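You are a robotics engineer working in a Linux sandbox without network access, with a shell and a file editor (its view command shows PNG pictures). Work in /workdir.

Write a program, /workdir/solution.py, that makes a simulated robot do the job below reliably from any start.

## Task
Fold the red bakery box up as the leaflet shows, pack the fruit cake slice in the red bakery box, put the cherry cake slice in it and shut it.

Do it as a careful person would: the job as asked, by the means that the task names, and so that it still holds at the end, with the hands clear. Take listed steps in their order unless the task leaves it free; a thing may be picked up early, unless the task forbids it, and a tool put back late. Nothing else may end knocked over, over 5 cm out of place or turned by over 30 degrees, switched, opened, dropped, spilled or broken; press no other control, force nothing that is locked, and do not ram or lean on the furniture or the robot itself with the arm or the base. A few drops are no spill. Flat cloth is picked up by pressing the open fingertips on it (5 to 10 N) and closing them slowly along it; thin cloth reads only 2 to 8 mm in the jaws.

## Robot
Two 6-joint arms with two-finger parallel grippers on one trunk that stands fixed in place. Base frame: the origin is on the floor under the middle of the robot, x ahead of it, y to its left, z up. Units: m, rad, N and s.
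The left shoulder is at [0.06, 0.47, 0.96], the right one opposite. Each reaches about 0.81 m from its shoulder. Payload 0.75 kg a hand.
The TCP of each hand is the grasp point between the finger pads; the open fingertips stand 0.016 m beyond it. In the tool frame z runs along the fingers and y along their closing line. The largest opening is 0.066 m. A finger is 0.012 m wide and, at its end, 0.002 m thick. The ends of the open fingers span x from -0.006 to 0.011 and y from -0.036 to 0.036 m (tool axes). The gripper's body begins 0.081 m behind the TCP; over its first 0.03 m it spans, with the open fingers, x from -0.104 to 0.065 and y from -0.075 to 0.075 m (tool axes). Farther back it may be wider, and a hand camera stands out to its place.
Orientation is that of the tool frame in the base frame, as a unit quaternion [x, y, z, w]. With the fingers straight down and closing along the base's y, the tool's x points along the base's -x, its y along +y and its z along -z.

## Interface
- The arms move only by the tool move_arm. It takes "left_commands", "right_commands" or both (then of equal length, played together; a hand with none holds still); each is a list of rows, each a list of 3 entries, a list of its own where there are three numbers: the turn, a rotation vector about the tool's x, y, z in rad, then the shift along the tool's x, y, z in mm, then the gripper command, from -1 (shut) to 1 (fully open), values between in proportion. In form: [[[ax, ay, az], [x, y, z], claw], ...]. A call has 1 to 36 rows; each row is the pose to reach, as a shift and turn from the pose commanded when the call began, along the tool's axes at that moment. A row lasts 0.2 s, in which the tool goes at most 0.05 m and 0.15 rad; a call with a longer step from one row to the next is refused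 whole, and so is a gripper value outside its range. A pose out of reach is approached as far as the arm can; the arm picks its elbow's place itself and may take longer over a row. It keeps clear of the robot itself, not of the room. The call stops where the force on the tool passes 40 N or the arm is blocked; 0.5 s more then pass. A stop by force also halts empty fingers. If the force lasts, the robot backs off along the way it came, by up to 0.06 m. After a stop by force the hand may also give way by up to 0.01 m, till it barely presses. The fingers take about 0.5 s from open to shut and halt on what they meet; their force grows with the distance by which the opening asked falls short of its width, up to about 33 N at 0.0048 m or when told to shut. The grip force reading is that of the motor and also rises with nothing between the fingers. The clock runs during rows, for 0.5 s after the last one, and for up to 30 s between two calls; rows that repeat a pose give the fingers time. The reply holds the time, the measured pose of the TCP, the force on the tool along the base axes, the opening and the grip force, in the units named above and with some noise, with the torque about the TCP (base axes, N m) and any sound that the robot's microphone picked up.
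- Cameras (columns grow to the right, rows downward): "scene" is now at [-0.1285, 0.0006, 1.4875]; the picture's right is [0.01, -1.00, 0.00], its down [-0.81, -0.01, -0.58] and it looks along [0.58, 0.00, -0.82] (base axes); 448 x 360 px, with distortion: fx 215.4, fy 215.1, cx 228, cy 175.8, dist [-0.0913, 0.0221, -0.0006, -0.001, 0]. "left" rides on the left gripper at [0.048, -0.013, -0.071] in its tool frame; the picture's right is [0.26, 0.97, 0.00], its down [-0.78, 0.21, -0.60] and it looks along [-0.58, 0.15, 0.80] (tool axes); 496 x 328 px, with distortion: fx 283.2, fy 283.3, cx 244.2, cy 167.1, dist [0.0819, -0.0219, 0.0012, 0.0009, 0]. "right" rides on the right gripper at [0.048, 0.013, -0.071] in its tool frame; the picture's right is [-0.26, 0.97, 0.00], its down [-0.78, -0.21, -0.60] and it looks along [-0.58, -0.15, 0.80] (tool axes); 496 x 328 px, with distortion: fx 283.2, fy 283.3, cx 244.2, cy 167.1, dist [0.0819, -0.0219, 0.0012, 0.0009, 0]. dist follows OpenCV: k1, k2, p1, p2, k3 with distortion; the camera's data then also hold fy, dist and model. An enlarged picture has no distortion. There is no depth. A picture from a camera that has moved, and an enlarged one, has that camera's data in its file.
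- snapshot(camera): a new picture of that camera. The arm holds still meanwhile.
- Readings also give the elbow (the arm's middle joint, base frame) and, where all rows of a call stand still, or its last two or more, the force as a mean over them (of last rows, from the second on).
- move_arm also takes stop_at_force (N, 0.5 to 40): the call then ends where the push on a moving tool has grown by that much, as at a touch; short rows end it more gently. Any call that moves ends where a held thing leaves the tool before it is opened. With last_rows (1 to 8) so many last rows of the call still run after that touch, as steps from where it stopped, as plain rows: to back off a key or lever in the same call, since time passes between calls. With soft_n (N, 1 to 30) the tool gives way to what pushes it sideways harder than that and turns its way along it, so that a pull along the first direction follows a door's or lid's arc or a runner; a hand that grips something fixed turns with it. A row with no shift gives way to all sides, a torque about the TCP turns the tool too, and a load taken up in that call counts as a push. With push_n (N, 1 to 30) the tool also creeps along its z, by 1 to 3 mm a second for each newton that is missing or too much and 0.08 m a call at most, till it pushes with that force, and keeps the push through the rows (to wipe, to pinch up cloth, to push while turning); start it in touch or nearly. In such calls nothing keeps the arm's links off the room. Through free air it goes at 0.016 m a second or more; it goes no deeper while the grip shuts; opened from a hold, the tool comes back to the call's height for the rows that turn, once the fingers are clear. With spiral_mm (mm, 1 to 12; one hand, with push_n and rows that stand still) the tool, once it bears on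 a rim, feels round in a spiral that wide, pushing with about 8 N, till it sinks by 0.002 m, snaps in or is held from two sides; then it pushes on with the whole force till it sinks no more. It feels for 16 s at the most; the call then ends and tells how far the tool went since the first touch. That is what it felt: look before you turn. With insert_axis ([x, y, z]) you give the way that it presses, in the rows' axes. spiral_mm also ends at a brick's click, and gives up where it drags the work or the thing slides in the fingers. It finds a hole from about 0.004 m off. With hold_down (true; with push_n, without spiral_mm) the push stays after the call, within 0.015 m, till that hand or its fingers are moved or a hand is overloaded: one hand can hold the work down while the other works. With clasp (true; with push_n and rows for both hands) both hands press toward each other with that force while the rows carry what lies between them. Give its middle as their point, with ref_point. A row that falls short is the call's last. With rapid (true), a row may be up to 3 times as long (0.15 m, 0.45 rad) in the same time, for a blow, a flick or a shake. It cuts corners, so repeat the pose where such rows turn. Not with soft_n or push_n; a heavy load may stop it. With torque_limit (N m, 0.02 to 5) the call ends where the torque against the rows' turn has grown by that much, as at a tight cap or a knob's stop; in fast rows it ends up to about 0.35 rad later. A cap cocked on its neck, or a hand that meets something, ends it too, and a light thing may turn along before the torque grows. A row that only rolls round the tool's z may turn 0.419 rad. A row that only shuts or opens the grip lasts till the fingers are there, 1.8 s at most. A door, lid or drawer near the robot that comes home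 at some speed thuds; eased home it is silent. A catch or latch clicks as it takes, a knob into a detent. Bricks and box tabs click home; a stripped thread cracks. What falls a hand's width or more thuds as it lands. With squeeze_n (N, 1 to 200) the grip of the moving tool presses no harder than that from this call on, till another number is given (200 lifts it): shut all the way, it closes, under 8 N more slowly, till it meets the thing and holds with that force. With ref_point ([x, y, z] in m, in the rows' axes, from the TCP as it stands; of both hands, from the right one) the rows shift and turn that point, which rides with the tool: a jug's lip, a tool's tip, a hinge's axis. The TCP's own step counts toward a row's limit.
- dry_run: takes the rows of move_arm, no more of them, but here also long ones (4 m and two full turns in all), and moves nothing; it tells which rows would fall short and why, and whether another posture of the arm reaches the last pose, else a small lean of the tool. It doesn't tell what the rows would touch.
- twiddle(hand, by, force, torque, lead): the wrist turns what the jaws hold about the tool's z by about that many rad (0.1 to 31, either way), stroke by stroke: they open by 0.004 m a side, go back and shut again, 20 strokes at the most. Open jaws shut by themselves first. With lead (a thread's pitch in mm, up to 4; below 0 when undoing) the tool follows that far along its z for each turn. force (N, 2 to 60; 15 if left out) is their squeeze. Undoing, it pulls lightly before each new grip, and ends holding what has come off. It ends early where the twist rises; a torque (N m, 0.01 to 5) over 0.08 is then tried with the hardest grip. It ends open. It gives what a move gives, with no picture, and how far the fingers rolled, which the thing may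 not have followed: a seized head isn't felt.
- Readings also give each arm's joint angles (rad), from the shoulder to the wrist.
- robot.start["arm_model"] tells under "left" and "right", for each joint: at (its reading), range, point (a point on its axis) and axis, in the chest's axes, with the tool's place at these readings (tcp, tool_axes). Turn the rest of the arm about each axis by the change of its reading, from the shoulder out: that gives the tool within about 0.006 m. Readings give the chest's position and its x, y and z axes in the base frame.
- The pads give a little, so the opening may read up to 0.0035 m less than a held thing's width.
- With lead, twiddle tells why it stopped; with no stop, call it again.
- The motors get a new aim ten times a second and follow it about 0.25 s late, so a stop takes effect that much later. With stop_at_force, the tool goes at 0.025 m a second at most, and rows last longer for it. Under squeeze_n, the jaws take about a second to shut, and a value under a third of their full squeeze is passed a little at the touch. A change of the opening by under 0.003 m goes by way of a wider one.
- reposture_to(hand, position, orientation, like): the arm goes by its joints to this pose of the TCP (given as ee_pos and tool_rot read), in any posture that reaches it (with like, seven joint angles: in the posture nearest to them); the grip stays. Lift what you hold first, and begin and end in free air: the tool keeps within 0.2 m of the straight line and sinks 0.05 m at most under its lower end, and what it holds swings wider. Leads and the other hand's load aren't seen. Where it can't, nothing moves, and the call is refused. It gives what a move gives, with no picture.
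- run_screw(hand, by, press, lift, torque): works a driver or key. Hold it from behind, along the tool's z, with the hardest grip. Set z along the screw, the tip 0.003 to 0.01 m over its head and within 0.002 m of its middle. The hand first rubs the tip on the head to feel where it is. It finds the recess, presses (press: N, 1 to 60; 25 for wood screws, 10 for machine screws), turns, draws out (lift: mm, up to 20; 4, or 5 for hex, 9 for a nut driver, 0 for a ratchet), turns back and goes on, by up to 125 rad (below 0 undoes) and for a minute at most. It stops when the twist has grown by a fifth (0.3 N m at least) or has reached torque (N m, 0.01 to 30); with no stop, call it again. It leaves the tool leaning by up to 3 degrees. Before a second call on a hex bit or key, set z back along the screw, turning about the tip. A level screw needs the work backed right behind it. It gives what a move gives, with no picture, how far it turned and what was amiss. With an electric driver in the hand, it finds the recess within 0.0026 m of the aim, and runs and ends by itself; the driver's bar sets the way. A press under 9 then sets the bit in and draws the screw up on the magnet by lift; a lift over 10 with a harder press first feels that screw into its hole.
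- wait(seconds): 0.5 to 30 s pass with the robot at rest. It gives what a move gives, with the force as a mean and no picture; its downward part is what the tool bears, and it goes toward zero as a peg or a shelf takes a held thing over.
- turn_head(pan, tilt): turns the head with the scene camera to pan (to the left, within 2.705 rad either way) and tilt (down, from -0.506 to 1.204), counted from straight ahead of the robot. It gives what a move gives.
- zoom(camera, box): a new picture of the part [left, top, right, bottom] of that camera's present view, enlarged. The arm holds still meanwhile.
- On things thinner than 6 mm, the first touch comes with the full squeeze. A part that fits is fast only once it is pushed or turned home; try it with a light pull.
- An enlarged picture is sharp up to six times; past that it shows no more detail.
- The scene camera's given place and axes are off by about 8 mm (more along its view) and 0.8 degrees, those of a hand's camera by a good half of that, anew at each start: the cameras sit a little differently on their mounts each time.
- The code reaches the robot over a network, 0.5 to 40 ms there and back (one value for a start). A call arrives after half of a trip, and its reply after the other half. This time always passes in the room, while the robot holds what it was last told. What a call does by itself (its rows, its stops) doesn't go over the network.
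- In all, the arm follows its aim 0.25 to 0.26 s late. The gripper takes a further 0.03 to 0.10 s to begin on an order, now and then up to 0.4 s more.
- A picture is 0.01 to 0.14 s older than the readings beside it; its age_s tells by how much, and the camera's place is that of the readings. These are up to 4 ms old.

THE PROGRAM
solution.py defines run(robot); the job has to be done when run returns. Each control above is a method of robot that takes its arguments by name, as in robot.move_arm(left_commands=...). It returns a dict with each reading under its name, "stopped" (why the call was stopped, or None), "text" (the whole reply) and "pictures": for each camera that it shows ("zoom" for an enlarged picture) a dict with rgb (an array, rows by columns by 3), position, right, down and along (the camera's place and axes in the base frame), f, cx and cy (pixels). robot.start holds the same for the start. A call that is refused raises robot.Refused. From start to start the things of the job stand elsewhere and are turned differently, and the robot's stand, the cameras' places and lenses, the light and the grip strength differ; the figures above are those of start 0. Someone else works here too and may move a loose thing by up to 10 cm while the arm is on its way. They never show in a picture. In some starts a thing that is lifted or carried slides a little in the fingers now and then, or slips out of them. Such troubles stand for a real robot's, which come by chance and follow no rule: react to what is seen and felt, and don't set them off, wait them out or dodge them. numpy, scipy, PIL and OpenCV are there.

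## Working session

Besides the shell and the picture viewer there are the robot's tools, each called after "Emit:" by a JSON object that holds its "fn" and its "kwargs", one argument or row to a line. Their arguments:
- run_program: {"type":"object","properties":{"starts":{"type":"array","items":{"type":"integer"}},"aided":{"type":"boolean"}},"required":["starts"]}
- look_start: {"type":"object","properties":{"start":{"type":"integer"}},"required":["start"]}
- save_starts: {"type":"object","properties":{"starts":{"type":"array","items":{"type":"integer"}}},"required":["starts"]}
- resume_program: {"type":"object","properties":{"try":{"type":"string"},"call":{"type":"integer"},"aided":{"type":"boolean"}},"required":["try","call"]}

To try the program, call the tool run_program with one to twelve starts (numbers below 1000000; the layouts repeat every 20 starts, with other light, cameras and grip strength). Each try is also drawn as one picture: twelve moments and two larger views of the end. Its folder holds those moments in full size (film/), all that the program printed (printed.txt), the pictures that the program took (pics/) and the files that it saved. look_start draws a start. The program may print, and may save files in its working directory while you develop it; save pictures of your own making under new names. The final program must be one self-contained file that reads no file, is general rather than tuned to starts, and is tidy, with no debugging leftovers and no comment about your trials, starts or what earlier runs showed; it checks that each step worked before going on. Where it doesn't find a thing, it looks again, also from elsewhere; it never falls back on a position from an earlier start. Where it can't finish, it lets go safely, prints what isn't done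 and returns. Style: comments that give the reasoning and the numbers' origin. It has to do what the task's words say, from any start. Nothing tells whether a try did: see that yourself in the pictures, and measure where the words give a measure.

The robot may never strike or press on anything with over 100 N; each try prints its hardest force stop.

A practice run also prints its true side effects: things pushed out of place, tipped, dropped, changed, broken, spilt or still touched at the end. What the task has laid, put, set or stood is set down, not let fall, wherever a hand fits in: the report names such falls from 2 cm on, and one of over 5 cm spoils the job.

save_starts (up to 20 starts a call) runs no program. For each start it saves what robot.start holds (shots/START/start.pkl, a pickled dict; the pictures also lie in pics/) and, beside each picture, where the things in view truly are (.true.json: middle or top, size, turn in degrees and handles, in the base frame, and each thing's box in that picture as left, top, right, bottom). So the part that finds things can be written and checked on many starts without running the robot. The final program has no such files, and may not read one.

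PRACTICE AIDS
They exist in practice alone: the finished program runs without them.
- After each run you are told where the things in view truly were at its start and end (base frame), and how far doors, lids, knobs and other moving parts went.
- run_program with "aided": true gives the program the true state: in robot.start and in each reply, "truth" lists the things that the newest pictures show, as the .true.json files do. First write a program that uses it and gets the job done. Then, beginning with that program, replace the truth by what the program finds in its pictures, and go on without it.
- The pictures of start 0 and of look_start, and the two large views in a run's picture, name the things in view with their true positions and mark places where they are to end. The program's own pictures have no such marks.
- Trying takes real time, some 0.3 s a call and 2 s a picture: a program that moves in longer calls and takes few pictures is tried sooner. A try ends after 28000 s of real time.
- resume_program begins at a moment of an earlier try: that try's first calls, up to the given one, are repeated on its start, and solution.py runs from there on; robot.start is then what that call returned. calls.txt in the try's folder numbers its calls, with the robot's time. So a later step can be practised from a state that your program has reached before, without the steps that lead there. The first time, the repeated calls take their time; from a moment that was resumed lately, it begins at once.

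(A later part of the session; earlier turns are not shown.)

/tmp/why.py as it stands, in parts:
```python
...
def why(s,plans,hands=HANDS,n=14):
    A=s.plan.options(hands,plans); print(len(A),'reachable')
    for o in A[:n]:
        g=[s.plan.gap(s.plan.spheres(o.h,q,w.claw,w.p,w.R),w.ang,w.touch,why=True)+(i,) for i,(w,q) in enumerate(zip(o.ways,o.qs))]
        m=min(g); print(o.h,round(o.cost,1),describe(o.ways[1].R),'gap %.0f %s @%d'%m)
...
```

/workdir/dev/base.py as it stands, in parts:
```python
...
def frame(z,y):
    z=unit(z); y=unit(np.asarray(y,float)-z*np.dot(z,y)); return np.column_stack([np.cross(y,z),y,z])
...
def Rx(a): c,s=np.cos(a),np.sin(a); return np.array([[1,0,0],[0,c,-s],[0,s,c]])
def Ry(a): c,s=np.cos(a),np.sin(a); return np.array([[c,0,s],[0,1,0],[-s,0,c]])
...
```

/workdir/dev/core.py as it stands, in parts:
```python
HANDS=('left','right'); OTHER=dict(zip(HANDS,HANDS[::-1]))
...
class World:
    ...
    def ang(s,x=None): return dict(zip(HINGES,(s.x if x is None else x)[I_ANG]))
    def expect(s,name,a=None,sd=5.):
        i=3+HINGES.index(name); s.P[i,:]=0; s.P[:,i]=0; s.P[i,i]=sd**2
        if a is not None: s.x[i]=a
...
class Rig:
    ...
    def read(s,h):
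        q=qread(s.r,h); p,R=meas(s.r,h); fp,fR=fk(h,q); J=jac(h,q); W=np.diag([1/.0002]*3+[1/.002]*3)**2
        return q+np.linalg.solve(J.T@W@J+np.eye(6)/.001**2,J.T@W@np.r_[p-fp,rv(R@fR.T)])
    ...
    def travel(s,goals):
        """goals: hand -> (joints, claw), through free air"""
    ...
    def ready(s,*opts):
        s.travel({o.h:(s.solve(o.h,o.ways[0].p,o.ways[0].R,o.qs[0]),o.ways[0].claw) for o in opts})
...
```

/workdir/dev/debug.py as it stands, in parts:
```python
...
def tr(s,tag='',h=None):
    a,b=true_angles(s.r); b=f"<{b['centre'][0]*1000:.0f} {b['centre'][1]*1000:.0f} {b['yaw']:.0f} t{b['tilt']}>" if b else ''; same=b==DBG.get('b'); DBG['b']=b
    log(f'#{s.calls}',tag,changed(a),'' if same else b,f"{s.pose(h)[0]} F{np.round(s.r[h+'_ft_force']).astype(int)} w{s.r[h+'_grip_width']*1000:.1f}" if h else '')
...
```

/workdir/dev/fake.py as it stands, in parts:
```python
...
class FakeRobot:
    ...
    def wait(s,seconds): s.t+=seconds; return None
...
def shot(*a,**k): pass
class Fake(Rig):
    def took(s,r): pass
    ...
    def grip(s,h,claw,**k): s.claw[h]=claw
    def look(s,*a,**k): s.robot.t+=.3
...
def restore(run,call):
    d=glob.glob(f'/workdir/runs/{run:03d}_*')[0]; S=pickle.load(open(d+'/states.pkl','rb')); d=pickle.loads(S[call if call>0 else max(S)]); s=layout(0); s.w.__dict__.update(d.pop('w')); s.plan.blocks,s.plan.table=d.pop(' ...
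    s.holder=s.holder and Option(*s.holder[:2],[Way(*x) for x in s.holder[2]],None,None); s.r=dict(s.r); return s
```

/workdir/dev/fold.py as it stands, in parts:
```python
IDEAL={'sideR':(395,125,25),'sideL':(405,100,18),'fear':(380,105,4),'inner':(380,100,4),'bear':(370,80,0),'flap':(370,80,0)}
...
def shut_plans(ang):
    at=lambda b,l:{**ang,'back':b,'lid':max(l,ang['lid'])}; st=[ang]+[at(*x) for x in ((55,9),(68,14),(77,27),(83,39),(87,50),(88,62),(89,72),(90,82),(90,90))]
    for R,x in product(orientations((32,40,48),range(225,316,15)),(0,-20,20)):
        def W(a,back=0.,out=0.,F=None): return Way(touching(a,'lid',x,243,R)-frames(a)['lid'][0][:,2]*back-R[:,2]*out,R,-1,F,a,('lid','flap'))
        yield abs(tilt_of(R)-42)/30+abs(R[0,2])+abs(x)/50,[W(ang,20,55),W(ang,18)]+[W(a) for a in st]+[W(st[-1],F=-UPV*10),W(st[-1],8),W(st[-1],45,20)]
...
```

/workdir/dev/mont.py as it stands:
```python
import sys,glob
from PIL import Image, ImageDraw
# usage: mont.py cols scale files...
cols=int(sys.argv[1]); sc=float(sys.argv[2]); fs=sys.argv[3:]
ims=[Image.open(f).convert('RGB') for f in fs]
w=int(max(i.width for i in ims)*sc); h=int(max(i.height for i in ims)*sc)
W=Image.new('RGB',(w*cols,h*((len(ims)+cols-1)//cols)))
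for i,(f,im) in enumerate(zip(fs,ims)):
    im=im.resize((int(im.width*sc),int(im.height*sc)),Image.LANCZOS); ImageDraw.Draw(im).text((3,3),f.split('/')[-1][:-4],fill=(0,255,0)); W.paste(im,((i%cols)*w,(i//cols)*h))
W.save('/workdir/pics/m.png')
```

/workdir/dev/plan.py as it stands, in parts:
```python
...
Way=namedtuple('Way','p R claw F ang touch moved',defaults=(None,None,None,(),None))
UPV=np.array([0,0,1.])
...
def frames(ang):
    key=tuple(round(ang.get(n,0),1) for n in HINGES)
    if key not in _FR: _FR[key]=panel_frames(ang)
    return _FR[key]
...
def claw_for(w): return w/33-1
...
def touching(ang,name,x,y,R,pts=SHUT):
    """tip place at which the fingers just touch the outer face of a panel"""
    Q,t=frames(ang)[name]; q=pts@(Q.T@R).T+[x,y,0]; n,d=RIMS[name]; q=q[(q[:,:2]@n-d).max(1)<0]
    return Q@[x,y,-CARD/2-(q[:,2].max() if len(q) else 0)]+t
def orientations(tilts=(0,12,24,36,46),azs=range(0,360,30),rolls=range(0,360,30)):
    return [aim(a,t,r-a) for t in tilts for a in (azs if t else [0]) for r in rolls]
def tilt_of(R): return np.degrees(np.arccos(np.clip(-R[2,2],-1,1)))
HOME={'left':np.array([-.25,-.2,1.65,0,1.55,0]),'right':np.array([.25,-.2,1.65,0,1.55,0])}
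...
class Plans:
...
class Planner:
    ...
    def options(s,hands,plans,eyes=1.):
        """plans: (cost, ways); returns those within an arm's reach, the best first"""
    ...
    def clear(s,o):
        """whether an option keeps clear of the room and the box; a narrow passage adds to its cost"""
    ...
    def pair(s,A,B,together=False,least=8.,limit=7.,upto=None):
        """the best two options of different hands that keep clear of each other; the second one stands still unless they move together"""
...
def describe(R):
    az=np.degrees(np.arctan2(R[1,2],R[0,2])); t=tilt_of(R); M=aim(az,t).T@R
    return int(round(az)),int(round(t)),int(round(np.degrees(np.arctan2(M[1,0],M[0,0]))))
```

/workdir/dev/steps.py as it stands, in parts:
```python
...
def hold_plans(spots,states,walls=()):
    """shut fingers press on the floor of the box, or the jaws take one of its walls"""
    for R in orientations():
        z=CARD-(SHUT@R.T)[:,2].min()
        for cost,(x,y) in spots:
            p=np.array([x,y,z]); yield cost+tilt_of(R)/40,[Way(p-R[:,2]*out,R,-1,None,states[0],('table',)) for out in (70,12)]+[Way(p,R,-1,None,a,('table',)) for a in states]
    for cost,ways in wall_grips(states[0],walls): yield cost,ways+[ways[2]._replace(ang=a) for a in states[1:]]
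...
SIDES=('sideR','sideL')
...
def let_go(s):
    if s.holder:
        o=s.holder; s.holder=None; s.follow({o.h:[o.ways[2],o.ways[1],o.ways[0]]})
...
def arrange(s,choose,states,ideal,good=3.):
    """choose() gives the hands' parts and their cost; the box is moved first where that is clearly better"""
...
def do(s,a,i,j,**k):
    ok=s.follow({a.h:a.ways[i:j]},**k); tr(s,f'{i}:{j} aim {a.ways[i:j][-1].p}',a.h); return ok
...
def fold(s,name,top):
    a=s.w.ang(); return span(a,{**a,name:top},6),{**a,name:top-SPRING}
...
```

```bash
cd /workdir; cat dev/fold.py dev/debug.py dev/fake.py dev/res.py dev/build.sh dev/last.sh dev/off.py; cat /tmp/why.py /tmp/a.py /tmp/all.py /tmp/lay.py /tmp/map.py
```

```text
IDEAL={'sideR':(395,125,25),'sideL':(405,100,18),'fear':(380,105,4),'inner':(380,100,4),'bear':(370,80,0),'flap':(370,80,0)}
EDGE={'sideR':((127.8,0),(-1,0)),'sideL':((-127.8,0),(1,0)),'inner':((0,-181.2),(0,1)),'flap':((0,307),(0,-1))}
def leaning(d,lean,slant,flip):
    """tool whose fingers close along d, its top leaning towards d; also the direction from the rear finger to the leading one"""
    c,s=np.cos(np.radians(lean)),np.sin(np.radians(lean)); ahead=d*c-UPV*s
    return frame(-d*s-UPV*c,ahead*flip)@Ry(np.radians(slant)),ahead
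def lift_plans(ang,name,rise,later,alongs=(0,-18,18,-42,42)):
    """rise: states while the pad carries the edge; later: (state, distance of the fingertip from the edge, opening, lean)"""
    xy,d=EDGE[name]; d=np.array([*d,0.]); touch=('table','top','front')*(name=='inner')+('table',)+family(name)
    for along in alongs:
        for slant in (0,-8,8,-16,16):
            for flip,(more,aside) in product((1,-1),((0,0),(12,0),(24,0))+((0,14),(14,14))*(slant!=0)):
                def W(a,sink=0.,w=50.,part=0.,back=0.,up=0.,floor=False):
                    R,ahead=leaning(d,-8-more*part,slant+np.sign(slant)*aside*part,flip); sink-=3*(name=='inner' and abs(along)>24); p=on_panel(a,name,*(xy+d[:2]*sink+np.abs(d[1::-1])*along),-CARD/2)
                    if floor: p[2]=0
                    return Way(p+ahead*w/2-d*back+UPV*(up+5*abs(R[2,0])),R,claw_for(w),None,a,touch)
                yield abs(slant)/10+abs(along)/50+(more+aside)/40,([W(ang,back=8,up=60,floor=True),W(ang,back=7,up=10,floor=True),W(ang,back=4,floor=True),W(ang,floor=True)]
                    +[W(a) for a in rise]+[W(*x) for x in later]+[W(*later[-1],back=8),W(*later[-1],back=10,up=45)])
def lift(s,name,rise,later,peak,N=4.,dwell=6,hands=HANDS,walls=None):
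    ang=s.w.ang(); d=np.array([*EDGE[name][1],0.])
    a=prepare(s,lift_plans(ang,name,rise,later),IDEAL[name],17.,[(c+abs(y)/60,d[:2]*x+d[1::-1]*y) for c,x in ((.4,55),(0,30),(0,0),(.1,-30)) for y in (0,30,-30)],hands,walls)
    W=a.ways; h=a.h; claw=W[2].claw; n=4+len(rise)
    do(s,a,1,2); s.look(h); w0=s.r[h+'_grip_width']*1000; land(s,h,W[2]); p=s.pose(h)[0]; q=s.q[h]; s.sunk=.004; slide=d*((W[3].p-p)@d+4)
    for k in range(3):
        s.creep(h,q,[(slide*t,d*N*u,claw) for t,u in ((.5,0),(1,.3),(1,.7),(1,1),(1,1))[3*(k>0):]],1); tr(s,f'slid {W[3].p}',h)
        if s.r[h+'_grip_width']*1000-w0>.7: break
        slide=slide+d*2.5
    s.creep(h,q,[(slide+w.p-W[3].p,d*N,claw) for w in W[4:n]],-1); tr(s,f'rose {W[n-1].p}',h)
    s.goal[h]=s.pose(h)
    if s.r[h+'_grip_width']*1000-w0<.3 and ang[name]<15 and name.startswith('side'): s.follow({h:[W[0]._replace(p=s.pose(h)[0]+UPV*30)]}); return done(s,a)
    do(s,a,n,n+peak+1); s.took(s.robot.wait(seconds=dwell)); tr(s,'dwelt',h); do(s,a,n+peak+1,None); done(s,a)
def raise_side(s,n,hands=HANDS):
    for k in range(6):
        a=s.w.ang(); st=lambda v:{**a,n:v}
        lift(s,n,[st(v) for v in (9,19,30,42) if v>a[n]] or [a],[(st(60),10,48,.3),(st(80),16,42,.6),(st(100),16,36,.8),(st(122),14,30,1),(st(146),12,30,1),(st(120),14,30,1),(st(95),16,36,1),(st(74),16,40,1)],4,hands=hands,walls=())
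        if s.w.ang()[n]>72: return
def fold_ear(s,n,top=138):
    a=s.w.ang(); st=span(a,{**a,n:top},7); xy=(108 if n[-1]=='R' else -108,-109 if n[0]=='f' else 109)
    o=prepare(s,push_plans(n,xy,st,{**a,n:70}),IDEAL[n[:4]])
    do(s,o,1,2); do(s,o,2,-2); s.took(s.robot.wait(seconds=5)); tr(s,'dwelt',o.h); s.follow({o.h:o.ways[5:-3][::-1]+o.ways[-2:]}); done(s,o); tr(s,n)
def raise_front(s,tries=2):
    for k in range(tries):
        a=s.w.ang(); st=lambda f,r:{**bent(a,'inner',r),'front':f}
        lift(s,'inner',[st(f,f*.6) for f in (4,9,15,22) if f>a['front']] or [a],[(st(38,20),6,50,.3),(st(60,28),12,50,.6),(st(85,36),14,46,1),(st(92,65),14,40,1),(st(92,100),14,34,1),(st(88,70),14,40,1),(st(70,55),14,44,1),(st(48,46),14,44,1)],4,N=3)
        if s.w.ang()['front']>35: return
def lock_front(s):
    a=prepare(s,roll_plans(s.w.ang(),(-35,35)),IDEAL['inner']); h=a.h; home=a.ways[8]._replace(claw=-1); heard=len(s.sounds)
    do(s,a,1,2); do(s,a,2,8); s.grip(h,-1); tr(s,'squeezed',h)
    for k in range(5):
        s.follow({h:[home._replace(R=Rx(np.radians(lean))@home.R) for lean in (7,7,7,-4,-4)]}); tr(s,'rocked',h)
        if s.r[h+'_grip_width']<.0105: break
    s.follow({h:[home]}); s.follow({h:a.ways[-2:-1]}); do(s,a,-1,None); done(s,a)
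def tip_plans(ang,top=97):
    """the tray is tipped on to its back wall, so that the table folds that crease"""
    crease=np.array([0,74,CARD/2]); flat={n:0 for n in ang}; rest={**ang,'back':36}
    for cost,ways in wall_grips(ang,('front',)):
        def W(t): Q=Rx(-np.radians(t)); return ways[2]._replace(p=crease+Q@(ways[2].p-crease),R=Q@ways[2].R,F=-UPV*min(8,t/3),ang=flat)
        turn=[W(t) for t in np.linspace(0,top,7)[1:]]
        yield cost,ways+turn+turn[-2::-1]+[W(0)._replace(R=Rx(np.radians(t))@ways[2].R,F=-UPV*10,ang=rest) for t in (0,8,8)]+[w._replace(ang=rest) for w in ways[::-1]]
def alone(s,plans,ideal,good=3.):
    plans=Plans(plans)
    def choose():
        A=s.plan.best(s.plan.options(HANDS,plans,.5))
        if not A: raise Stuck('out of reach (0,')
        return A[0].cost,(A[0],A[0])
    a=arrange(s,choose,[s.w.ang()]*2,ideal,good)[0]; h=a.h; W=a.ways; log('alone',h,round(a.cost,1),round(a.gap),describe(W[1].R),W[2].p.round())
    let_go(s); s.travel({h:(s.solve(h,W[0].p,W[0].R,a.qs[0]),W[0].claw),OTHER[h]:(HOME[OTHER[h]],1)}); s.look(h)
    return a
def raise_back(s):
    a=alone(s,tip_plans(s.w.ang()),IDEAL['flap']); do(s,a,1,2); s.grip(a.h,-1); do(s,a,3,6); do(s,a,6,9); s.took(s.robot.wait(seconds=4)); tr(s,'dwelt',a.h)
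    do(s,a,9,-2); do(s,a,-2,None); done(s,a); find_box(s)
def twist_plans(ang,name):
    k=1 if name[-1]=='R' else -1
    for back in (ang['back'],80):
        st=span(ang,{**ang,'back':back,name:112},6); st+=span(st[-1],{**ang,name:56},3)[1:]
        for cost,ways in pinch_plans(name,(101*k,232),(0,-1),st,-k*np.arange(10,41,5),30,('lid',)): yield cost-1.5+.8*(back==80),ways
def straddle(ang,name,along,flip,w=None,off=0.,away=0.,tilt=0.,reach=28.,R=None,lead=-1):
    """the jaws stand astride a crease of the lid, one pad on either outer face"""
    _,pt,ax,_=PANELS[name]; out=np.cross(UPV,[*ax,0.]); F,t=frames(ang)['lid']; half=np.radians(180-ang[name])/2
    inward=F@(UPV*np.sin(half)-out*np.cos(half)); across=F@(UPV*np.cos(half)+out*np.sin(half)); gap=2*reach*np.sin(half)+CARD*np.cos(half); w=gap if w is None else w
    p=on_panel(ang,'lid',*((along,pt[1]) if name=='flap' else (pt[0],along)))+inward*(reach*np.cos(half)-CARD/2*np.sin(half)-5*(name!='flap')-off)
    if R is not None: p=p+lead*(across*gap-R[:,1]*flip*w)/2
    else: R=frame(inward,across*flip) if name=='flap' else Rx(-np.radians(tilt))@frame(-F[:,1],across*flip)
    return Way(p-R[:,2]*away,R,claw_for(w),None,ang,(name,'lid')+('flap',)*(off==0))
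def wing_clamp_plans(ang,name):
    for flip,(more,extra) in product((1,-1),((8,0),(35,.8))):
        at=lambda v:{**ang,'back':min(88,ang['back']+more),name:v}; rest={**ang,name:96}; W=lambda a,*x,**k:straddle(a,name,233,flip,*x,**k)
        yield extra-1.5,[W(ang,64,32,50,10),W(ang,64,32,0,10),W(ang,64,tilt=10),W(at(ang[name]),tilt=10),W(at(100),tilt=7),W(at(125),tilt=3),W(at(150)),W(at(172),0),W(at(140),tilt=2),W(at(105),50,tilt=7),W(rest,62,30,0,7),W(rest,62,30,60,7)]
def flap_plans(ang):
    """the pinched flap is stood up while the lid is laid back on the table; the outer finger then presses it over"""
    flat=lambda v:{**ang,'back':0,'lid':0,'flap':v}; d=np.array([0,-1.,0]); rest={**ang,'back':5,'lid':3,'flap':102}
    for x in (0,-15,15):
        for cost,ways in pinch_plans('flap',(x,291),(0,-1),span(ang,flat(96),6),(0,-10,10,-20,20),36):
            def W(a,push=0.,up=0.): R=ways[-3].R; return Way(on_panel(a,'flap',x,294,-CARD/2)+d*20+UPV*up,Rx(np.radians(-6))@R,claw_for(40),-UPV*push,a,('flap','lid','table'))
            yield cost+abs(x)/60,[w._replace(touch=('flap','lid')) for w in ways[:-2]]+[W(flat(96)),W(flat(112),2),W(flat(130),7),W(flat(150),14),W(flat(172),20),W(flat(145),4),W(flat(120)),W(rest),W(rest,0,55)]
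def fold_flap(s):
    a=prepare(s,flap_plans(s.w.ang()),IDEAL['flap']); do(s,a,1,2); s.look(a.h); s.grip(a.h,-1); do(s,a,2,8); do(s,a,8,11); do(s,a,11,13); s.took(s.robot.wait(seconds=4)); tr(s,'dwelt',a.h); do(s,a,13,None); done(s,a)
def fold_wing(s,n):
    if s.w.ang()[n]<35:
        a=prepare(s,twist_plans(s.w.ang(),n),IDEAL['flap']); do(s,a,1,2); s.look(a.h); s.grip(a.h,-1); tr(s,'pinched',a.h); do(s,a,2,-4); do(s,a,-4,None); done(s,a); need(s,n,35)
    a=prepare(s,wing_clamp_plans(s.w.ang(),n),IDEAL['flap']); do(s,a,1,2); s.look(a.h); do(s,a,2,5); do(s,a,5,8)
    s.took(s.robot.wait(seconds=2)); tr(s,'dwelt',a.h); do(s,a,8,None); done(s,a)
def shut_plans(ang):
    at=lambda b,l:{**ang,'back':b,'lid':max(l,ang['lid'])}; st=[ang]+[at(*x) for x in ((55,9),(68,14),(77,27),(83,39),(87,50),(88,62),(89,72),(90,82),(90,90))]
    for R,x in product(orientations((32,40,48),range(225,316,15)),(0,-20,20)):
        def W(a,back=0.,out=0.,F=None): return Way(touching(a,'lid',x,243,R)-frames(a)['lid'][0][:,2]*back-R[:,2]*out,R,-1,F,a,('lid','flap'))
        yield abs(tilt_of(R)-42)/30+abs(R[0,2])+abs(x)/50,[W(ang,20,55),W(ang,18)]+[W(a) for a in st]+[W(st[-1],F=-UPV*10),W(st[-1],8),W(st[-1],45,20)]
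def shut(s):
    a=prepare(s,shut_plans(s.w.ang()),IDEAL['flap'],held=7,walls=SIDES,spots=[],good=4.5); do(s,a,1,6); do(s,a,6,8); shot(s,'half'); let_go(s); tr(s,'let go')
    for i in range(8,13): do(s,a,i,i+1)
    shot(s,'shut'); s.took(s.robot.wait(seconds=3)); tr(s,'dwelt',a.h); do(s,a,13,14); do(s,a,14,None); s.took(s.robot.wait(seconds=2)); tr(s,'free',a.h); shot(s,'free')
def lean_plans(ang):
    at=lambda b,l:{**ang,'back':b,'lid':max(l,ang['lid'])}; st=[ang,at(52,4),at(65,12),at(72,25),at(78,37),at(83,47)]; back=[at(72,40),at(56,28),at(42,19)]
    for R,x in product(orientations((30,40,50),range(225,316,15)),(0,-20,20)):
        def W(a,back=0.,out=0.): return Way(touching(a,'flap',x,270,R)-frames(a)['flap'][0][:,2]*back-R[:,2]*out,R,-1,None,a,('lid','flap'))
        yield abs(tilt_of(R)-42)/30+abs(R[0,2])+abs(x)/50,[W(ang,14,55),W(ang,12)]+[W(a) for a in st+back]+[W(back[-1],12),W(back[-1],16,55)]
def lean_lid(s):
    plans=list(lean_plans(s.w.ang())); a=prepare(s,plans,IDEAL['flap'],held=7,good=4.5); do(s,a,1,8); s.took(s.robot.wait(seconds=3)); tr(s,'dwelt',a.h); do(s,a,8,None); done(s,a)
DBG={'views':[],'n':0,'f':open('log.txt','w'),'states':{},'t':{}}
np.set_printoptions(precision=1)
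def log(*a): print(*a,file=DBG['f'],flush=True)
def log2(*a): pass
def true_angles(r):
    d={t['name']:t for t in r.get('truth') or []}
    return {n:d['red bakery box '+v]['now'] for n,v in TRUE.items() if 'red bakery box '+v in d},d.get('red bakery box')
def changed(a):
    old=DBG.setdefault('seen',{}); new={k:v for k,v in a.items() if abs(v-old.get(k,0))>1.4}; old.update(new)
    return ' '.join(f'{k}={v:.0f}' for k,v in new.items())
def tr(s,tag='',h=None):
    a,b=true_angles(s.r); b=f"<{b['centre'][0]*1000:.0f} {b['centre'][1]*1000:.0f} {b['yaw']:.0f} t{b['tilt']}>" if b else ''; same=b==DBG.get('b'); DBG['b']=b
    log(f'#{s.calls}',tag,changed(a),'' if same else b,f"{s.pose(h)[0]} F{np.round(s.r[h+'_ft_force']).astype(int)} w{s.r[h+'_grip_width']*1000:.1f}" if h else '')
def snap(s):
    DBG['states'][s.calls]=pickle.dumps({k:v for k,v in s.__dict__.items() if k not in('robot','r','w','plan')}|{'holder':s.holder and (s.holder.cost,s.holder.h,[tuple(x) for x in s.holder.ways]),'w':s.w.__dict__,'room':(s.plan.blocks,s.plan.table)})
_took,_fit=Rig.took,Rig.fit
def _took2(s,r): _took(s,r); snap(s)
def _picture(s,r,name):
    s.calls+=1; snap(s)
    if 'truth' in r: s.r['truth']=r['truth']
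    return r['pictures'][name]
def _fit2(s,name,c,**k):
    DBG['n']+=1; q=s.q.get(name); DBG['views'].append((s.calls,name,c,q,s.w.x.copy(),s.w.P.copy(),s.r.get('truth'),dict(s.w.mount))); info=_fit(s,name,c,**k); snap(s)
    cv2.imwrite(f"v{s.calls:03d}_{name}.jpg",draw(s.w.camera(name,c,q),s.w.ang())[...,::-1]); return info
Rig.took,Rig.picture,Rig.fit=_took2,_picture,_fit2
def save_state(s):
    pickle.dump(DBG['views'],open('views.pkl','wb')); pickle.dump(DBG['states'],open('states.pkl','wb'))
class Timed:
    def __init__(s,r): s.r=r; s.start=r.start; s.Refused=r.Refused
    def __getattr__(s,n):
        def f(**k):
            t=time.time(); o=getattr(s.r,n)(**k); e=DBG['t'].setdefault(n,[0,0]); e[0]+=1; e[1]+=round(time.time()-t); return o
        return f
def resumed(robot):
    import base64
    d=pickle.loads(base64.b64decode(RESUME)); w=World.__new__(World); w.__dict__.update(d.pop('w')); s=Rig.__new__(Rig); s.plan=Planner(w); room=d.pop('room',None); s.__dict__.update(d); s.holder=s.holder and Option(*s.holder[:2],[Way(*x) for x in s.holder[2]],None,None); s.w=w; s.robot=robot; s.r=robot.start
    if 'left_ee_pos' not in s.r: s.took(robot.wait(seconds=.5))
    if room: s.plan.blocks,s.plan.table=room
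    else: see_room(s,s.snapshot('scene'))
    return s
def shot(s,tag,at=(0,0,20),k=45): cv2.imwrite(f's_{tag}.jpg',s.zoom_scene(at,k)['rgb'][...,::-1])
def sync(s):
    a,b=true_angles(s.r)
    for n,v in a.items(): s.w.expect(n,v,1.)
def run(robot):
    t0=time.time(); robot=Timed(robot); s=resumed(robot) if 'RESUME' in globals() else begin(robot)
    try: test(s)
    except Exception: import traceback; log(traceback.format_exc()[-400:])
    finally: save_state(s); log(round(time.time()-t0),s.r['time_s'],DBG['t'])
def need(s,n,v):
    a=true_angles(s.r)[0].get(n)
    if a is not None and a<v: raise Stuck(f'{n} {a}')
exec(open('/workdir/dev/off.py').read())
import base64
class FakeRobot:
    def __init__(s,n=0):
        s.start=pickle.load(open(f'/workdir/shots/{n}/start.pkl','rb')); s.t=0
    def wait(s,seconds): s.t+=seconds; return None
def tr(*a): pass
def sync(s): pass
def shot(*a,**k): pass
class Fake(Rig):
    def took(s,r): pass
    def jump(s,h,q): s.q[h]=s.aimq[h]=q
    def play(s,paths,still=None,**k):
        s.last={}; s.robot.t+=.7+.2*max(map(len,paths.values()))
        for h,p in paths.items():
            s.q[h]=s.aimq[h]=p[-1][0]; s.claw[h]=p[-1][1]; s.load[h]=p[-1][2]; s.r[h+'_ft_force']=[0,0,-p[-1][2][2]]; s.r[h+'_grip_width']=(width(p[-1][1])+bool(still))/1000
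        return True
    def grip(s,h,claw,**k): s.claw[h]=claw
    def look(s,*a,**k): s.robot.t+=.3
    def touched(s,*a): pass
def fake(x,y,yaw,n=0,**ang):
    r=FakeRobot(n); w=World(x,y,np.radians(yaw)); s=Fake(r,w)
    for h in HANDS: s.calibrate(h,r.start['pictures'][h],r.start); s.jump(h,HOME[h])
    for k,v in ang.items(): w.expect(k,v)
    return s
exec(open('/tmp/lay.py').read())
def find_box(s,*a): pass
def layout(n):
    t=LAY[n]['red bakery box']; s=fake(t['centre'][0]*1000,t['centre'][1]*1000,t['yaw'],n); c=s.robot.start['pictures']['scene']
    b=see_box(Plan(c,(200,-520),(860,640),4.),{},np.array([420,100,0.]),180)[0]; s.w.x[17:19]=s.w.x[:2]-b[:2]; see_room(s,c)
    return s
def need(*a): pass
import glob
def restore(run,call):
    d=glob.glob(f'/workdir/runs/{run:03d}_*')[0]; S=pickle.load(open(d+'/states.pkl','rb')); d=pickle.loads(S[call if call>0 else max(S)]); s=layout(0); s.w.__dict__.update(d.pop('w')); s.plan.blocks,s.plan.table=d.pop('room'); s.__dict__.update(d)
    s.holder=s.holder and Option(*s.holder[:2],[Way(*x) for x in s.holder[2]],None,None); s.r=dict(s.r); return s
import sys,pickle,base64,glob
d=glob.glob(f'/workdir/runs/{int(sys.argv[1]):03d}_*')[0]
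open('/workdir/dev/resume.py','w').write('RESUME=%r\n'%base64.b64encode(pickle.load(open(d+'/states.pkl','rb'))[int(sys.argv[2])]))
print(d, [l for l in open(d+'/calls.txt') if l.split()[0]==sys.argv[2]])
cd /workdir; cat dev/base.py dev/model.py dev/shape.py dev/core.py dev/plan.py dev/see.py dev/steps.py dev/fold.py dev/debug.py "$@" > solution.py
d=$(ls -dt /workdir/runs/* | head -1); echo $d; sed -e 's/  */ /g' -e 's/\[ /[/g' -e 's/ \]/]/g' -e 's/\.0\([],]\)/\1/g' $d/log.txt | cut -c1-${1:-200}; tail -4 $d/printed.txt | cut -c1-200; date
import os; os.chdir('/tmp')
exec(''.join(open('/workdir/dev/%s.py'%n).read() for n in ('base','model','shape','core','plan','see','steps','fold')))
def log(*a): print(*a)
def log2(*a): pass
import sys
exec(open('/workdir/dev/fake.py').read())
from collections import Counter
def log(*a): pass
def tray(x,y,yaw,**k):
    s=layout(0); s.w.x[:3]=x,y,np.radians(yaw)
    for n in SIDES+('fearR','fearL','front','top','inner'): s.w.expect(n,90)
    for n in ('bearR','bearL'): s.w.expect(n,80)
    for n,v in k.items(): s.w.expect(n,v)
    return s
def why(s,plans,hands=HANDS,n=14):
    A=s.plan.options(hands,plans); print(len(A),'reachable')
    for o in A[:n]:
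        g=[s.plan.gap(s.plan.spheres(o.h,q,w.claw,w.p,w.R),w.ang,w.touch,why=True)+(i,) for i,(w,q) in enumerate(zip(o.ways,o.qs))]
        m=min(g); print(o.h,round(o.cost,1),describe(o.ways[1].R),'gap %.0f %s @%d'%m)
if __name__=='__main__' and len(sys.argv)>1:
  for pose in eval(sys.argv[1]):
    s=tray(*pose,back=52,lid=10); print(pose)
    for n in ('wingR','wingL'):
        print(n,'twist'); why(s,twist_plans(s.w.ang(),n),n=8); s.w.expect(n,65); print(n,'clamp'); why(s,clamp_plans(s.w.ang(),n),n=8); s.w.expect(n,96)
exec(open('/tmp/why.py').read())
def log(*a): print(*a)
s=restore(59,259); s.w.expect('flap',100); print({k:round(v) for k,v in s.w.ang().items()}); shut(s)
import sys
exec(open('/workdir/dev/fake.py').read())
out=[]
def log(*a):
    if a[0].startswith('arrange'): out.append('>(%d,%d,%d)%s'%(*a[1],a[2][0]))
    if a[0]=='do': out.append('%s%.1f'%(a[1][0][0][0],a[2]))
for n in map(int,sys.argv[1:]):
    out.clear(); t0=time.time(); s=layout(n)
    try:
        for x in SIDES[::1 if s.w.x[2]>.3 else -1]: raise_side(s,x); s.w.expect(x,80)
        for x in ('fearR','fearL'): fold_ear(s,x); s.w.expect(x,79)
        raise_front(s); lock_front(s)
        for x in SIDES+('fearR','fearL'): s.w.expect(x,90)
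        for x in ('bearR','bearL'): fold_ear(s,x); s.w.expect(x,79)
    except Stuck as e: out.append(str(e))
    print(n,*out,'|',round(time.time()-t0),round(s.robot.t),flush=True)
import json,glob,numpy as np
LAY={}
for n in range(20):
    d={}
    for f in glob.glob(f'/workdir/shots/{n}/pics/*.true.json'):
        for t in json.load(open(f))['things']: d[t['name']]=t
    LAY[n]=d
def board(n):
    f,c=LAY[n]['fruit cake slice'],LAY[n]['cherry cake slice']
    return (np.array(f['centre'][:2])+c['centre'][:2])*500,np.radians(f['yaw']-3)
import sys
exec(open('/workdir/dev/fake.py').read())
def log(*a): pass
class Done(Exception): pass
def arrange(s,choose,*a):
    c,(a,b)=choose(); raise Done('%s%.1f%s%s'%(a.h[0],c,b.ways[2].touch[0][-1],describe(a.ways[1].R) if len(sys.argv)>2 else ''))
def T(f,*a,**after):
    try: f(s,*a)
    except Done as e: out.append(str(e))
    except Stuck as e: out.append('-%s-'%str(e).split('(')[1].split(',')[0])
    for n,v in after.items(): s.w.expect(n,v)
for x,y,yaw in eval(sys.argv[1]):
        t0=time.time(); s=layout(0); s.w.x[:3]=x,y,np.radians(yaw); out=[]
        for n in SIDES+('fearR','fearL','front','top','inner'): s.w.expect(n,90)
        for n in ('bearR','bearL'): s.w.expect(n,80)
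        T(raise_back,back=36); T(lean_lid,back=42,lid=19)
        for n in ('wingR','wingL','flap'): T(fold_on_lid,n,**{n:50 if n=='flap' else 60}); T(fold_on_lid,n,**{n:96})
        T(lambda s:arrange(s,lambda:(lambda A:(A[0].cost,(A[0],A[0])))(s.plan.best(s.plan.options(HANDS,shut_plans(s.w.ang()))))))
        print(x,y,yaw,*out,round(time.time()-t0),flush=True)
```

```bash
cd /workdir; cat > /tmp/a.py <<'EOF'
exec(open('/tmp/why.py').read())
def log(*a): print(*a)
s=restore(59,259); s.w.expect('flap',100); print({k:round(v) for k,v in s.w.ang().items()}, s.w.x[:3]*[1,1,57.3])
plans=list(shut_plans(s.w.ang())); why(s,plans,n=10)
st=[x.ang for x in plans[0][1]]; st=st[:8]; st=[st[0],st[len(st)//2],st[-3],st[-1]]
why(s,list(hold_plans([],st,SIDES)),n=30)
EOF
OMP_NUM_THREADS=1 python /tmp/a.py; ls runs/059_start0 runs/059_start0/film; cat runs/059_start0/log.txt | tail -30 | cut -c1-180
```

```text
{'sideR': 89, 'sideL': 88, 'fearR': 90, 'fearL': 90, 'bearR': 85, 'bearL': 84, 'front': 90, 'top': 73, 'inner': 106, 'back': 38, 'lid': 8, 'wingR': 97, 'wingL': 98, 'flap': 100} [379.3154 108.8923   3.2364]
446 reachable
left 0.7 (-105, 40, -75) gap 18 lid @11
left 0.7 (-105, 40, -105) gap 9 leaflet @0
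left 0.7 (-105, 40, -45) gap 23 top @11
left 0.8 (-120, 40, -90) gap 19 sideR @11
left 0.8 (-105, 40, -15) gap 23 inner @11
left 0.8 (-120, 40, -120) gap 1 leaflet @0
left 0.8 (-120, 40, -60) gap 20 lid @11
left 0.8 (-105, 32, -75) gap 22 top @11
left 0.8 (-135, 40, -105) gap 11 leaflet @0
left 0.8 (-90, 40, -60) gap 20 lid @11
295 reachable
left 0.4 (0, 0, 90) gap -16 lid @5
left 0.4 (0, 0, 90) gap -13 flap @5
left 0.4 (0, 0, 90) gap -14 lid @5
left 0.4 (0, 0, 90) gap -16 lid @5
left 0.4 (0, 0, 90) gap -14 lid @5
left 0.5 (0, 0, 90) gap -13 flap @5
left 0.5 (0, 0, 90) gap -15 wingR @4
left 0.5 (0, 0, 90) gap -16 flap @5
left 0.6 (-90, 10, 0) gap -17 lid @5
left 0.6 (-90, 10, 0) gap -17 lid @5
left 0.6 (-90, 10, 0) gap -17 lid @5
left 0.7 (0, 0, 90) gap -15 lid @5
left 0.7 (90, 10, 180) gap -13 flap @5
left 0.7 (-90, 10, 0) gap -16 lid @5
left 0.7 (-90, 10, 0) gap -17 lid @5
left 0.8 (0, 0, 90) gap -16 flap @5
left 0.8 (-90, 10, 0) gap -15 wingR @4
left 0.8 (-90, 10, 0) gap -16 lid @5
left 0.8 (-90, 10, 0) gap -15 wingL @4
left 0.8 (90, 10, 180) gap -15 wingL @5
left 0.8 (0, 0, -90) gap -19 wingR @4
left 0.8 (90, 10, 180) gap -14 flap @5
left 0.8 (90, 10, 180) gap -13 flap @5
left 0.8 (0, 0, 90) gap -15 wingL @4
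left 0.8 (-90, 10, 0) gap -17 flap @5
left 0.9 (-90, 10, 0) gap -24 lid @4
right 0.9 (90, 10, 0) gap -15 wingL @4
left 0.9 (-90, 10, 0) gap -17 flap @5
left 0.9 (0, 0, -90) gap -19 wingL @4
left 0.9 (-90, 20, 0) gap -25 lid @4
runs/059_start0:
calls.txt
film
film.png
log.txt
pics
printed.txt
s_flap.jpg
s_tipped.jpg
solution.py
states.pkl
v237_left.jpg
v239_left.jpg
v246_left.jpg
v250_left.jpg
v258_left.jpg
v259_scene.jpg
views.pkl

runs/059_start0/film:
00_377s.png
01_377s.png
02_398s.png
03_398s.png
04_398s.png
05_398s.png
06_420s.png
07_420s.png
08_420s.png
09_420s.png
10_436s.png
11_436s.png
do [('left', 0.4, 35, (-90, 27, -90), [0.0, 187.0, 184.0]), ('right', -0.6, 25, (0, 30, 180), [0.0, -71.0, 29.0])] -0.3
#238 1:2 aim [  0.  187.2 184.4] sideR=89 sideL=89 fearR=90 bearR=86 bearL=85 front=90 top=77 inner=103 lid=18 wingR=97 wingL=98 <382 107 2 t0> [ -0.5 187.1 182.4] F[2 0 6] w35.7
#241 2:8 aim [  0.  260.3  29.1] bearR=84 bearL=80 lid=1 flap=95  [ -1.3 260.6  28.4] F[-11   4   5] w1.8
#242 8:11 aim [  0.  224.6  26.1] flap=127 <382 107 3 t0> [ -2.3 230.1  21. ] F[-11  10   6] w40.4
#243 11:13 aim [  0.  212.9   7.3] flap=172  [ -2.5 219.2   5.6] F[-10  13  26] w41.4
#244 dwelt  <382 107 2 t0> [ -2.2 219.    5.6] F[-9 11 27] w41.5
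#245 13:None aim [  0.  232.5 109.6] lid=4 flap=100 <382 107 3 t0> [ -0.  233.  107.4] F[-2  0 -8] w39.8
alone left 0.9 35 (0, 0, 0) [  0. -71.  29.]
#251 1:2 aim [  0.  -70.6  29. ] inner=102 back=3 <381 107 2 t0> [ -1.5 -67.8  25. ] F[ 2 -1  4] w35.9
#253 3:6 aim [  0.   -1.2 128. ] bearL=84 inner=104 back=35 lid=10 <375 145 2 t43> [ -3.1   1.9 123.1] F[ 9 -6 -2] w8.8
#254 6:9 aim [  0.  118.9 141.7] bearR=94 bearL=93 back=91 <372 202 2 t92> [ -1.2 119.  146. ] F[-11   1  24] w9.2
#255 dwelt bearR=109 bearL=109  [ -1.1 119.5 145.5] F[-5 -1 22] w9.2
#256 9:-2 aim [  0.  -70.6  29. ] bearR=85 bearL=84 top=72 inner=108 back=38 <378 109 3 t1> [ -1.6 -69.6  26.1] F[-13  17   3] w8.2
#257 -2:None aim [  0.  -70.6  84. ] inner=106 <378 109 3 t0> [ -1.4 -70.1  81.9] F[-1  1 -8] w36.3
box off [-2.3  0.2 -1.4] 0.96 0.03
#260 end fearL=90  
126 435.5 {'move_arm': [15, 90], 'snapshot': [5, 6], 'wait': [2, 27], 'zoom': [3, 3]}
```

```bash
cd /workdir; cat > /tmp/a.py <<'EOF'
exec(open('/tmp/why.py').read())
s=restore(59,259); s.w.expect('flap',100)
plans=list(shut_plans(s.w.ang())); A=s.plan.options(HANDS,plans)
for held in (5,6,7):
    st=[x.ang for x in plans[0][1]]; st=st[:held+1]; st=[st[0],st[len(st)//2],st[-3],st[-1]]
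    B=s.plan.options(['right'],list(hold_plans([],st,SIDES+('front',))),0); C=[b for b in B if s.plan.clear(b)]
    print(held,st[-1]['back'],st[-1]['lid'],len(B),len(C))
    for b in sorted(C,key=lambda b:b.cost)[:6]: print('  ',round(b.cost,1),round(b.gap),describe(b.ways[1].R),b.ways[2].p)
    try: a,b=s.plan.pair(A,B,upto=held+1); print(s.plan.cost,s.plan.apart,describe(a.ways[1].R),describe(b.ways[1].R),b.ways[2].p)
    except Stuck as e: print(e)
st=[x.ang for x in plans[0][1]][:7]; st=[st[0],st[len(st)//2],st[-3],st[-1]]
why(s,[p for p in hold_plans([],st,('sideR',)) if p[1][1].p[1]<-20 and p[1][1].R[1,2]>.4],['right'],n=30)
EOF
OMP_NUM_THREADS=1 python /tmp/a.py
```

```text
5 77 27 129 51
   0.9 22 (0, 20, 0) [  0.  -70.6  29. ]
   0.9 14 (0, 10, 0) [-50.  -70.6  29. ]
   0.9 21 (0, 10, 180) [-25.  -70.6  29. ]
   0.9 19 (0, 10, 0) [-25.  -70.6  29. ]
   0.9 21 (0, 20, 0) [-12.  -70.6  29. ]
   1.0 22 (0, 20, 180) [  0.  -70.6  29. ]
1.4402227539444268 65.18855161917847 (-105, 40, -75) (0, 20, 0) [  0.  -70.6  29. ]
6 83 39 129 3
   3.6 6 (0, 30, 180) [ 50.  -70.6  29. ]
   4.6 5 (90, 50, 0) [-76.5   0.   27. ]
   4.8 3 (0, 50, 180) [ 25.  -70.6  29. ]
4.216196495494359 28.732638611363527 (-105, 40, -75) (0, 30, 180) [ 50.  -70.6  29. ]
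7 87 50 129 0
no room for both hands (446, 129 options)
4 reachable
right 1.8 (90, 40, 0) gap -4 inner @1
right 1.9 (90, 40, 180) gap -4 fearR @1
right 2.2 (90, 50, 0) gap -4 fearR @1
right 2.2 (90, 50, 180) gap -4 front @1
```

```bash
cd /workdir; python - <<'EOF'
s=open('dev/fold.py').read()
s=s.replace("held=7,walls=SIDES,spots=[],good=4.5); do(s,a,1,6); do(s,a,6,8); shot(s,'half'); let_go(s); tr(s,'let go')\n    for i in range(8,13)","held=5,spots=[],good=4.5); do(s,a,1,4); do(s,a,4,6); shot(s,'half'); b=s.holder; let_go(s); s.travel({b.h:(HOME[b.h],1)}); tr(s,'let go')\n    for i in range(6,13)")
open('dev/fold.py','w').write(s)
EOF
cat dev/e1.py; sh dev/build.sh dev/resume.py dev/e1.py
```

```text
def test(s):
    sync(s); shut(s)
```

Emit:
{"fn": "resume_program", "kwargs": {
  "try": "059_start0",
  "call": 259,
  "aided": true
}}

```text
start 0: the program ran to its end; ended at 469 s after 25 calls; force stops 0; side effects: sb box lid is still touched; picture: runs/060_start0/film.png
truly, at the start (base frame, m): red bakery box middle [0.351, 0.151, 0.741], turned 32.0 degrees; fruit cake slice middle [0.536, -0.107, 0.76], turned -56.0 degrees; red bakery box inside top [0.35, 0.153, 0.743], turned 32.0 degrees; cherry cake slice middle [0.613, -0.061, 0.76], turned -63.0 degrees; red bakery box back wall middle [0.298, 0.236, 0.741], turned to -0.0 degrees (shut 90.0, open 0.0); red bakery box left side middle [0.264, 0.097, 0.741], turned to -0.0 degrees (shut 90.0, open 0.0); red bakery box left back ear middle [0.212, 0.182, 0.741], turned to 0.0 degrees (shut 90.0, open 0.0); red bakery box front wall middle [0.404, 0.067, 0.741], turned to -0.0 degrees (shut 90.0, open 0.0); red bakery box right side middle [0.438, 0.205, 0.741], turned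 to -0.0 degrees (shut 90.0, open 0.0); red bakery box right back ear middle [0.385, 0.29, 0.741], turned to 0.0 degrees (shut 90.0, open 0.0); red bakery box left front ear middle [0.317, 0.013, 0.741], turned to -0.0 degrees (shut 90.0, open 0.0); red bakery box wall top middle [0.419, 0.042, 0.741], turned to -0.0 degrees (shut 90.0, open 0.0); red bakery box lid middle [0.248, 0.316, 0.741], turned to 0.0 degrees (shut 90.0, open 0.0); red bakery box right front ear middle [0.49, 0.12, 0.741], turned to -0.0 degrees (shut 90.0, open 0.0); red bakery box inner wall middle [0.434, 0.018, 0.741], turned to 0.0 degrees (shut 90.0, open 0.0); red bakery box right lid wing middle [0.324, 0.367, 0.741], turned to 0.0 degrees (shut 90.0, open 0.0)
truly, at the end (base frame, m): red bakery box middle [0.355, -0.066, 0.74], turned 7.0 degrees; fruit cake slice middle [0.538, -0.111, 0.76], turned -55.0 degrees; red bakery box inside top [0.354, -0.065, 0.742], turned 7.0 degrees; cherry cake slice middle [0.614, -0.063, 0.76], turned -61.0 degrees; red bakery box right lid wing middle [0.392, 0.054, 0.874], turned to 97.2 degrees (shut 90.0, open 0.0); red bakery box lid middle [0.323, 0.062, 0.853], turned to 11.5 degrees (shut 90.0, open 0.0); red bakery box lid flap middle [0.312, 0.069, 0.92], turned to 100.2 degrees (shut 90.0, open 0.0); red bakery box right back ear middle [0.389, 0.007, 0.782], turned to 85.8 degrees (shut 90.0, open 0.0); red bakery box back wall middle [0.34, 0.021, 0.77], turned to 47.7 degrees (shut 90.0, open 0.0); red bakery box left lid wing middle [0.255, 0.038, 0.853], turned to 97.7 degrees (shut 90.0, open 0.0); red bakery box left back ear middle [0.294, -0.003, 0.767], turned to 85.7 degrees (shut 90.0, open 0.0); red bakery box right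 side middle [0.427, -0.061, 0.777], turned to 88.7 degrees (shut 90.0, open 0.0); red bakery box left side middle [0.276, -0.078, 0.754], turned to 88.6 degrees (shut 90.0, open 0.0); red bakery box wall top middle [0.357, -0.143, 0.783], turned to 74.5 degrees (shut 90.0, open 0.0); red bakery box inner wall middle [0.36, -0.136, 0.76], turned to 104.4 degrees (shut 90.0, open 0.0); serving board middle [0.576, -0.087, 0.745], turned -57.0 degrees
truly, parts that move: red bakery box back wall turns from 90 (shut) to 0 (open) degrees: -0 at the start, -0.1 to 91.3 on the way, 47.7 at the end; red bakery box left side turns from 90 (shut) to 0 (open) degrees: -0 at the start, -0 to 88.7 on the way, 88.6 at the end; red bakery box left back ear turns from 90 (shut) to 0 (open) degrees: 0 at the start, 0 to 109.4 on the way, 85.7 at the end; red bakery box front wall turns from 90 (shut) to 0 (open) degrees: -0 at the start, -0 to 90.5 on the way, 89.7 at the end; red bakery box right side turns from 90 (shut) to 0 (open) degrees: -0 at the start, -0 to 89.3 on the way, 88.7 at the end; red bakery box right back ear turns from 90 (shut) to 0 (open) degrees: 0 at the start, 0 to 109.3 on the way, 85.8 at the end; red bakery box left front ear turns from 90 (shut) to 0 (open) degrees: -0 at the start, -0 to 89.6 on the way, 89.6 at the end; red bakery box wall top turns from 90 (shut) to 0 (open) degrees: -0 at the start, -0 to 78.6 on the way, 74.5 at the end
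```

```bash
cd /workdir; sh dev/last.sh; d=$(ls -dt runs/* | head -1); python dev/mont.py 3 1 $d/s_*.jpg
```

```text
/workdir/runs/060_start0
do [('left', 0.7, 18, (-105, 40, -75), [0, 211, 103]), ('right', 0.9, 22, (0, 20, 0), [0, -71, 29])] 1.4
#265 pinched sideR=89 sideL=89 bearR=84 bearL=84 front=90 top=74 inner=106 back=37 lid=8 wingR=97 wingL=98 flap=100 <379 108 3 t0> [0.6 -71.9 26.6] F[2 0 9] w8.5
#267 1:4 aim [0. 164.8 144.6] bearR=86 bearL=86 back=53 lid=12 [-1.5 165.7 142.6] F[-1 0 -8] w0.0
#268 4:6 aim [0. 61.2 166.7] bearR=89 bearL=89 back=84 lid=18 [-1.8 62.2 161.8] F[-11 6 0] w0.0
#271 let go fearL=90 bearR=87 bearL=87 inner=104 back=63 lid=15 <381 40 2 t0> 
#272 6:7 aim [0. 20.6 154.] <383 0 2 t0> [-1.8 20.5 150.6] F[-9 6 2] w0.0
#273 7:8 aim [0. -7.8 134.7] back=68 lid=17 <380 -7 4 t0> [-0.8 -6.8 131.6] F[-11 8 1] w0.0
#274 8:9 aim [0. -25.1 113.5] back=69 <365 -28 17 t0> [-1.9 -23.7 111.] F[-10 9 2] w0.0
#275 9:10 aim [0. -35.8 93.2] back=72 <362 -33 20 t4> [-1.5 -35.3 89.9] F[-10 9 4] w0.0
#276 10:11 aim [0. -42.2 72.1] lid=12 <361 -37 22 t7> [-1.1 -40.2 68.6] F[-10 10 4] w0.0
#277 11:12 aim [0. -43.8 56.2] back=76 <362 -41 21 t2> [-1. -41.6 53.2] F[-10 10 5] w0.0
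#278 12:13 aim [0. -43.8 56.2] back=74 lid=15 <361 -42 22 t0> [-3.9 -37.1 42.6] F[4 0 4] w0.0
#280 dwelt [-5.1 -36.6 41.2] F[2 0 4] w0.0
#281 13:14 aim [0. -43.8 64.2] back=69 lid=14 <361 -41 22 t7> [-2.2 -43.7 60.9] F[-3 2 -9] w0.0
#282 14:None aim [3.3 -31.4 116.5] bearR=86 bearL=86 back=48 lid=12 <355 -66 7 t11> [2.2 -30.3 114.1] F[7 -6 -7] w0.0
#283 free [1.8 -30.5 115.9] F[14 -9 -4] w0.0
105 469.4 {'move_arm': [17, 78], 'snapshot': [3, 3], 'zoom': [3, 3], 'wait': [2, 18]}
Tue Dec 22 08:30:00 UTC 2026
```

```bash
cd /workdir; python - <<'EOF'
s=open('dev/fold.py').read()
i=s.index('def shut_plans'); j=s.index('def lean_plans')
s=s[:i]+'''def shut_states(ang):
    return [{**ang,'back':max(b,ang['back']),'lid':max(l,ang['lid'])} for b,l in ((0,0),(0,0),(0,0),(55,10),(70,14))+((84,18),)*4+((89,33),(90,48),(90,62),(90,75),(90,84))+((90,90),)*4]
def shut_plans(st):
    for R,x in product(orientations((32,40,48),range(225,316,15)),(0,-20,20)):
        def W(a,back=0.,out=0.,F=None): return Way(touching(a,'lid',x,243,R)-frames(a)['lid'][0][:,2]*back-R[:,2]*out,R,-1,F,a,('lid','flap'))
        yield abs(tilt_of(R)-42)/30+abs(R[0,2])+abs(x)/50,[W(st[0],20,55),W(st[0],18)]+[W(a) for a in st[2:-3]]+[W(st[-1],F=-UPV*10),W(st[-1],8),W(st[-1],45,20)]
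def stop_plans(st):
    """the jaws hold the front wall till the lid stands; then they lean out of its way and stay as a stop before the wall"""
    for x,slant,flip,lean in product((0,-12,12),range(-30,31,10),(1,-1),(35,45)):
        def W(lean,w,z,back=0.):
            R=Rx(np.radians(lean))@frame(-UPV,[0,flip,0])@Ry(np.radians(slant*flip))
            return Way([x,-74.5-back,z]+R[:,1]*flip*w/2,R,claw_for(w),None,None,('front','top','inner','fearL','fearR'))
        pinch=W(0,0,33,-4); stop=W(lean,0,34,1)
        ways=[W(0,36,88,14),W(0,36,33,14)]+[pinch._replace(F=-UPV*8)]*4+[W(0,16,42),W(lean,32,42),stop]+[stop]*6+[W(lean,0,34,12)]*2+[W(lean,0,80,40)]
        yield abs(slant)/40+abs(x)/60,[w._replace(ang=a) for w,a in zip(ways,st)]
def shut(s):
    P=s.plan; st=shut_states(s.w.ang()); A,B=Plans(shut_plans(st)),Plans(stop_plans(st))
    def choose(): pair=P.pair(P.options(HANDS,A),P.options(HANDS,B,0),True); return P.cost,pair
    a,b=arrange(s,choose,st[2:],IDEAL['flap'],4.); log('shut',[(o.h,round(o.cost,1),round(o.gap),describe(o.ways[8].R)) for o in (a,b)],P.apart); let_go(s); s.ready(a,b); s.look(a.h); s.look(b.h)
    do(s,b,1,2); s.grip(b.h,-1); do(s,b,2,3); do(s,a,1,6); do(s,b,6,9); shot(s,'half')
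    for i in range(9,16): do(s,a,i,i+1)
    shot(s,'shut'); do(s,b,15,None); do(s,a,16,17); do(s,a,17,None); s.took(s.robot.wait(seconds=2)); tr(s,'free',a.h); shot(s,'free')
'''+s[j:]
open('dev/fold.py','w').write(s)
EOF
cat > /tmp/a.py <<'EOF'
exec(open('/tmp/why.py').read())
def log(*a): print(*a)
s=restore(59,259); s.w.expect('flap',100)
st=shut_states(s.w.ang()); why(s,stop_plans(st),['right']); shut(s)
EOF
OMP_NUM_THREADS=1 python /tmp/a.py
```

```text
4 reachable
right 2.2 (0, 10, 0) gap 13 flap @6
right 2.3 (0, 10, 0) gap 13 flap @6
right 2.5 (0, 10, 0) gap 13 flap @6
right 2.5 (0, 10, 0) gap 13 flap @6
shut [('left', np.float64(0.7), 18, (-105, 40, -75)), ('right', np.float64(2.2), 13, (73, 36, 76))] 25.892267908012087
```

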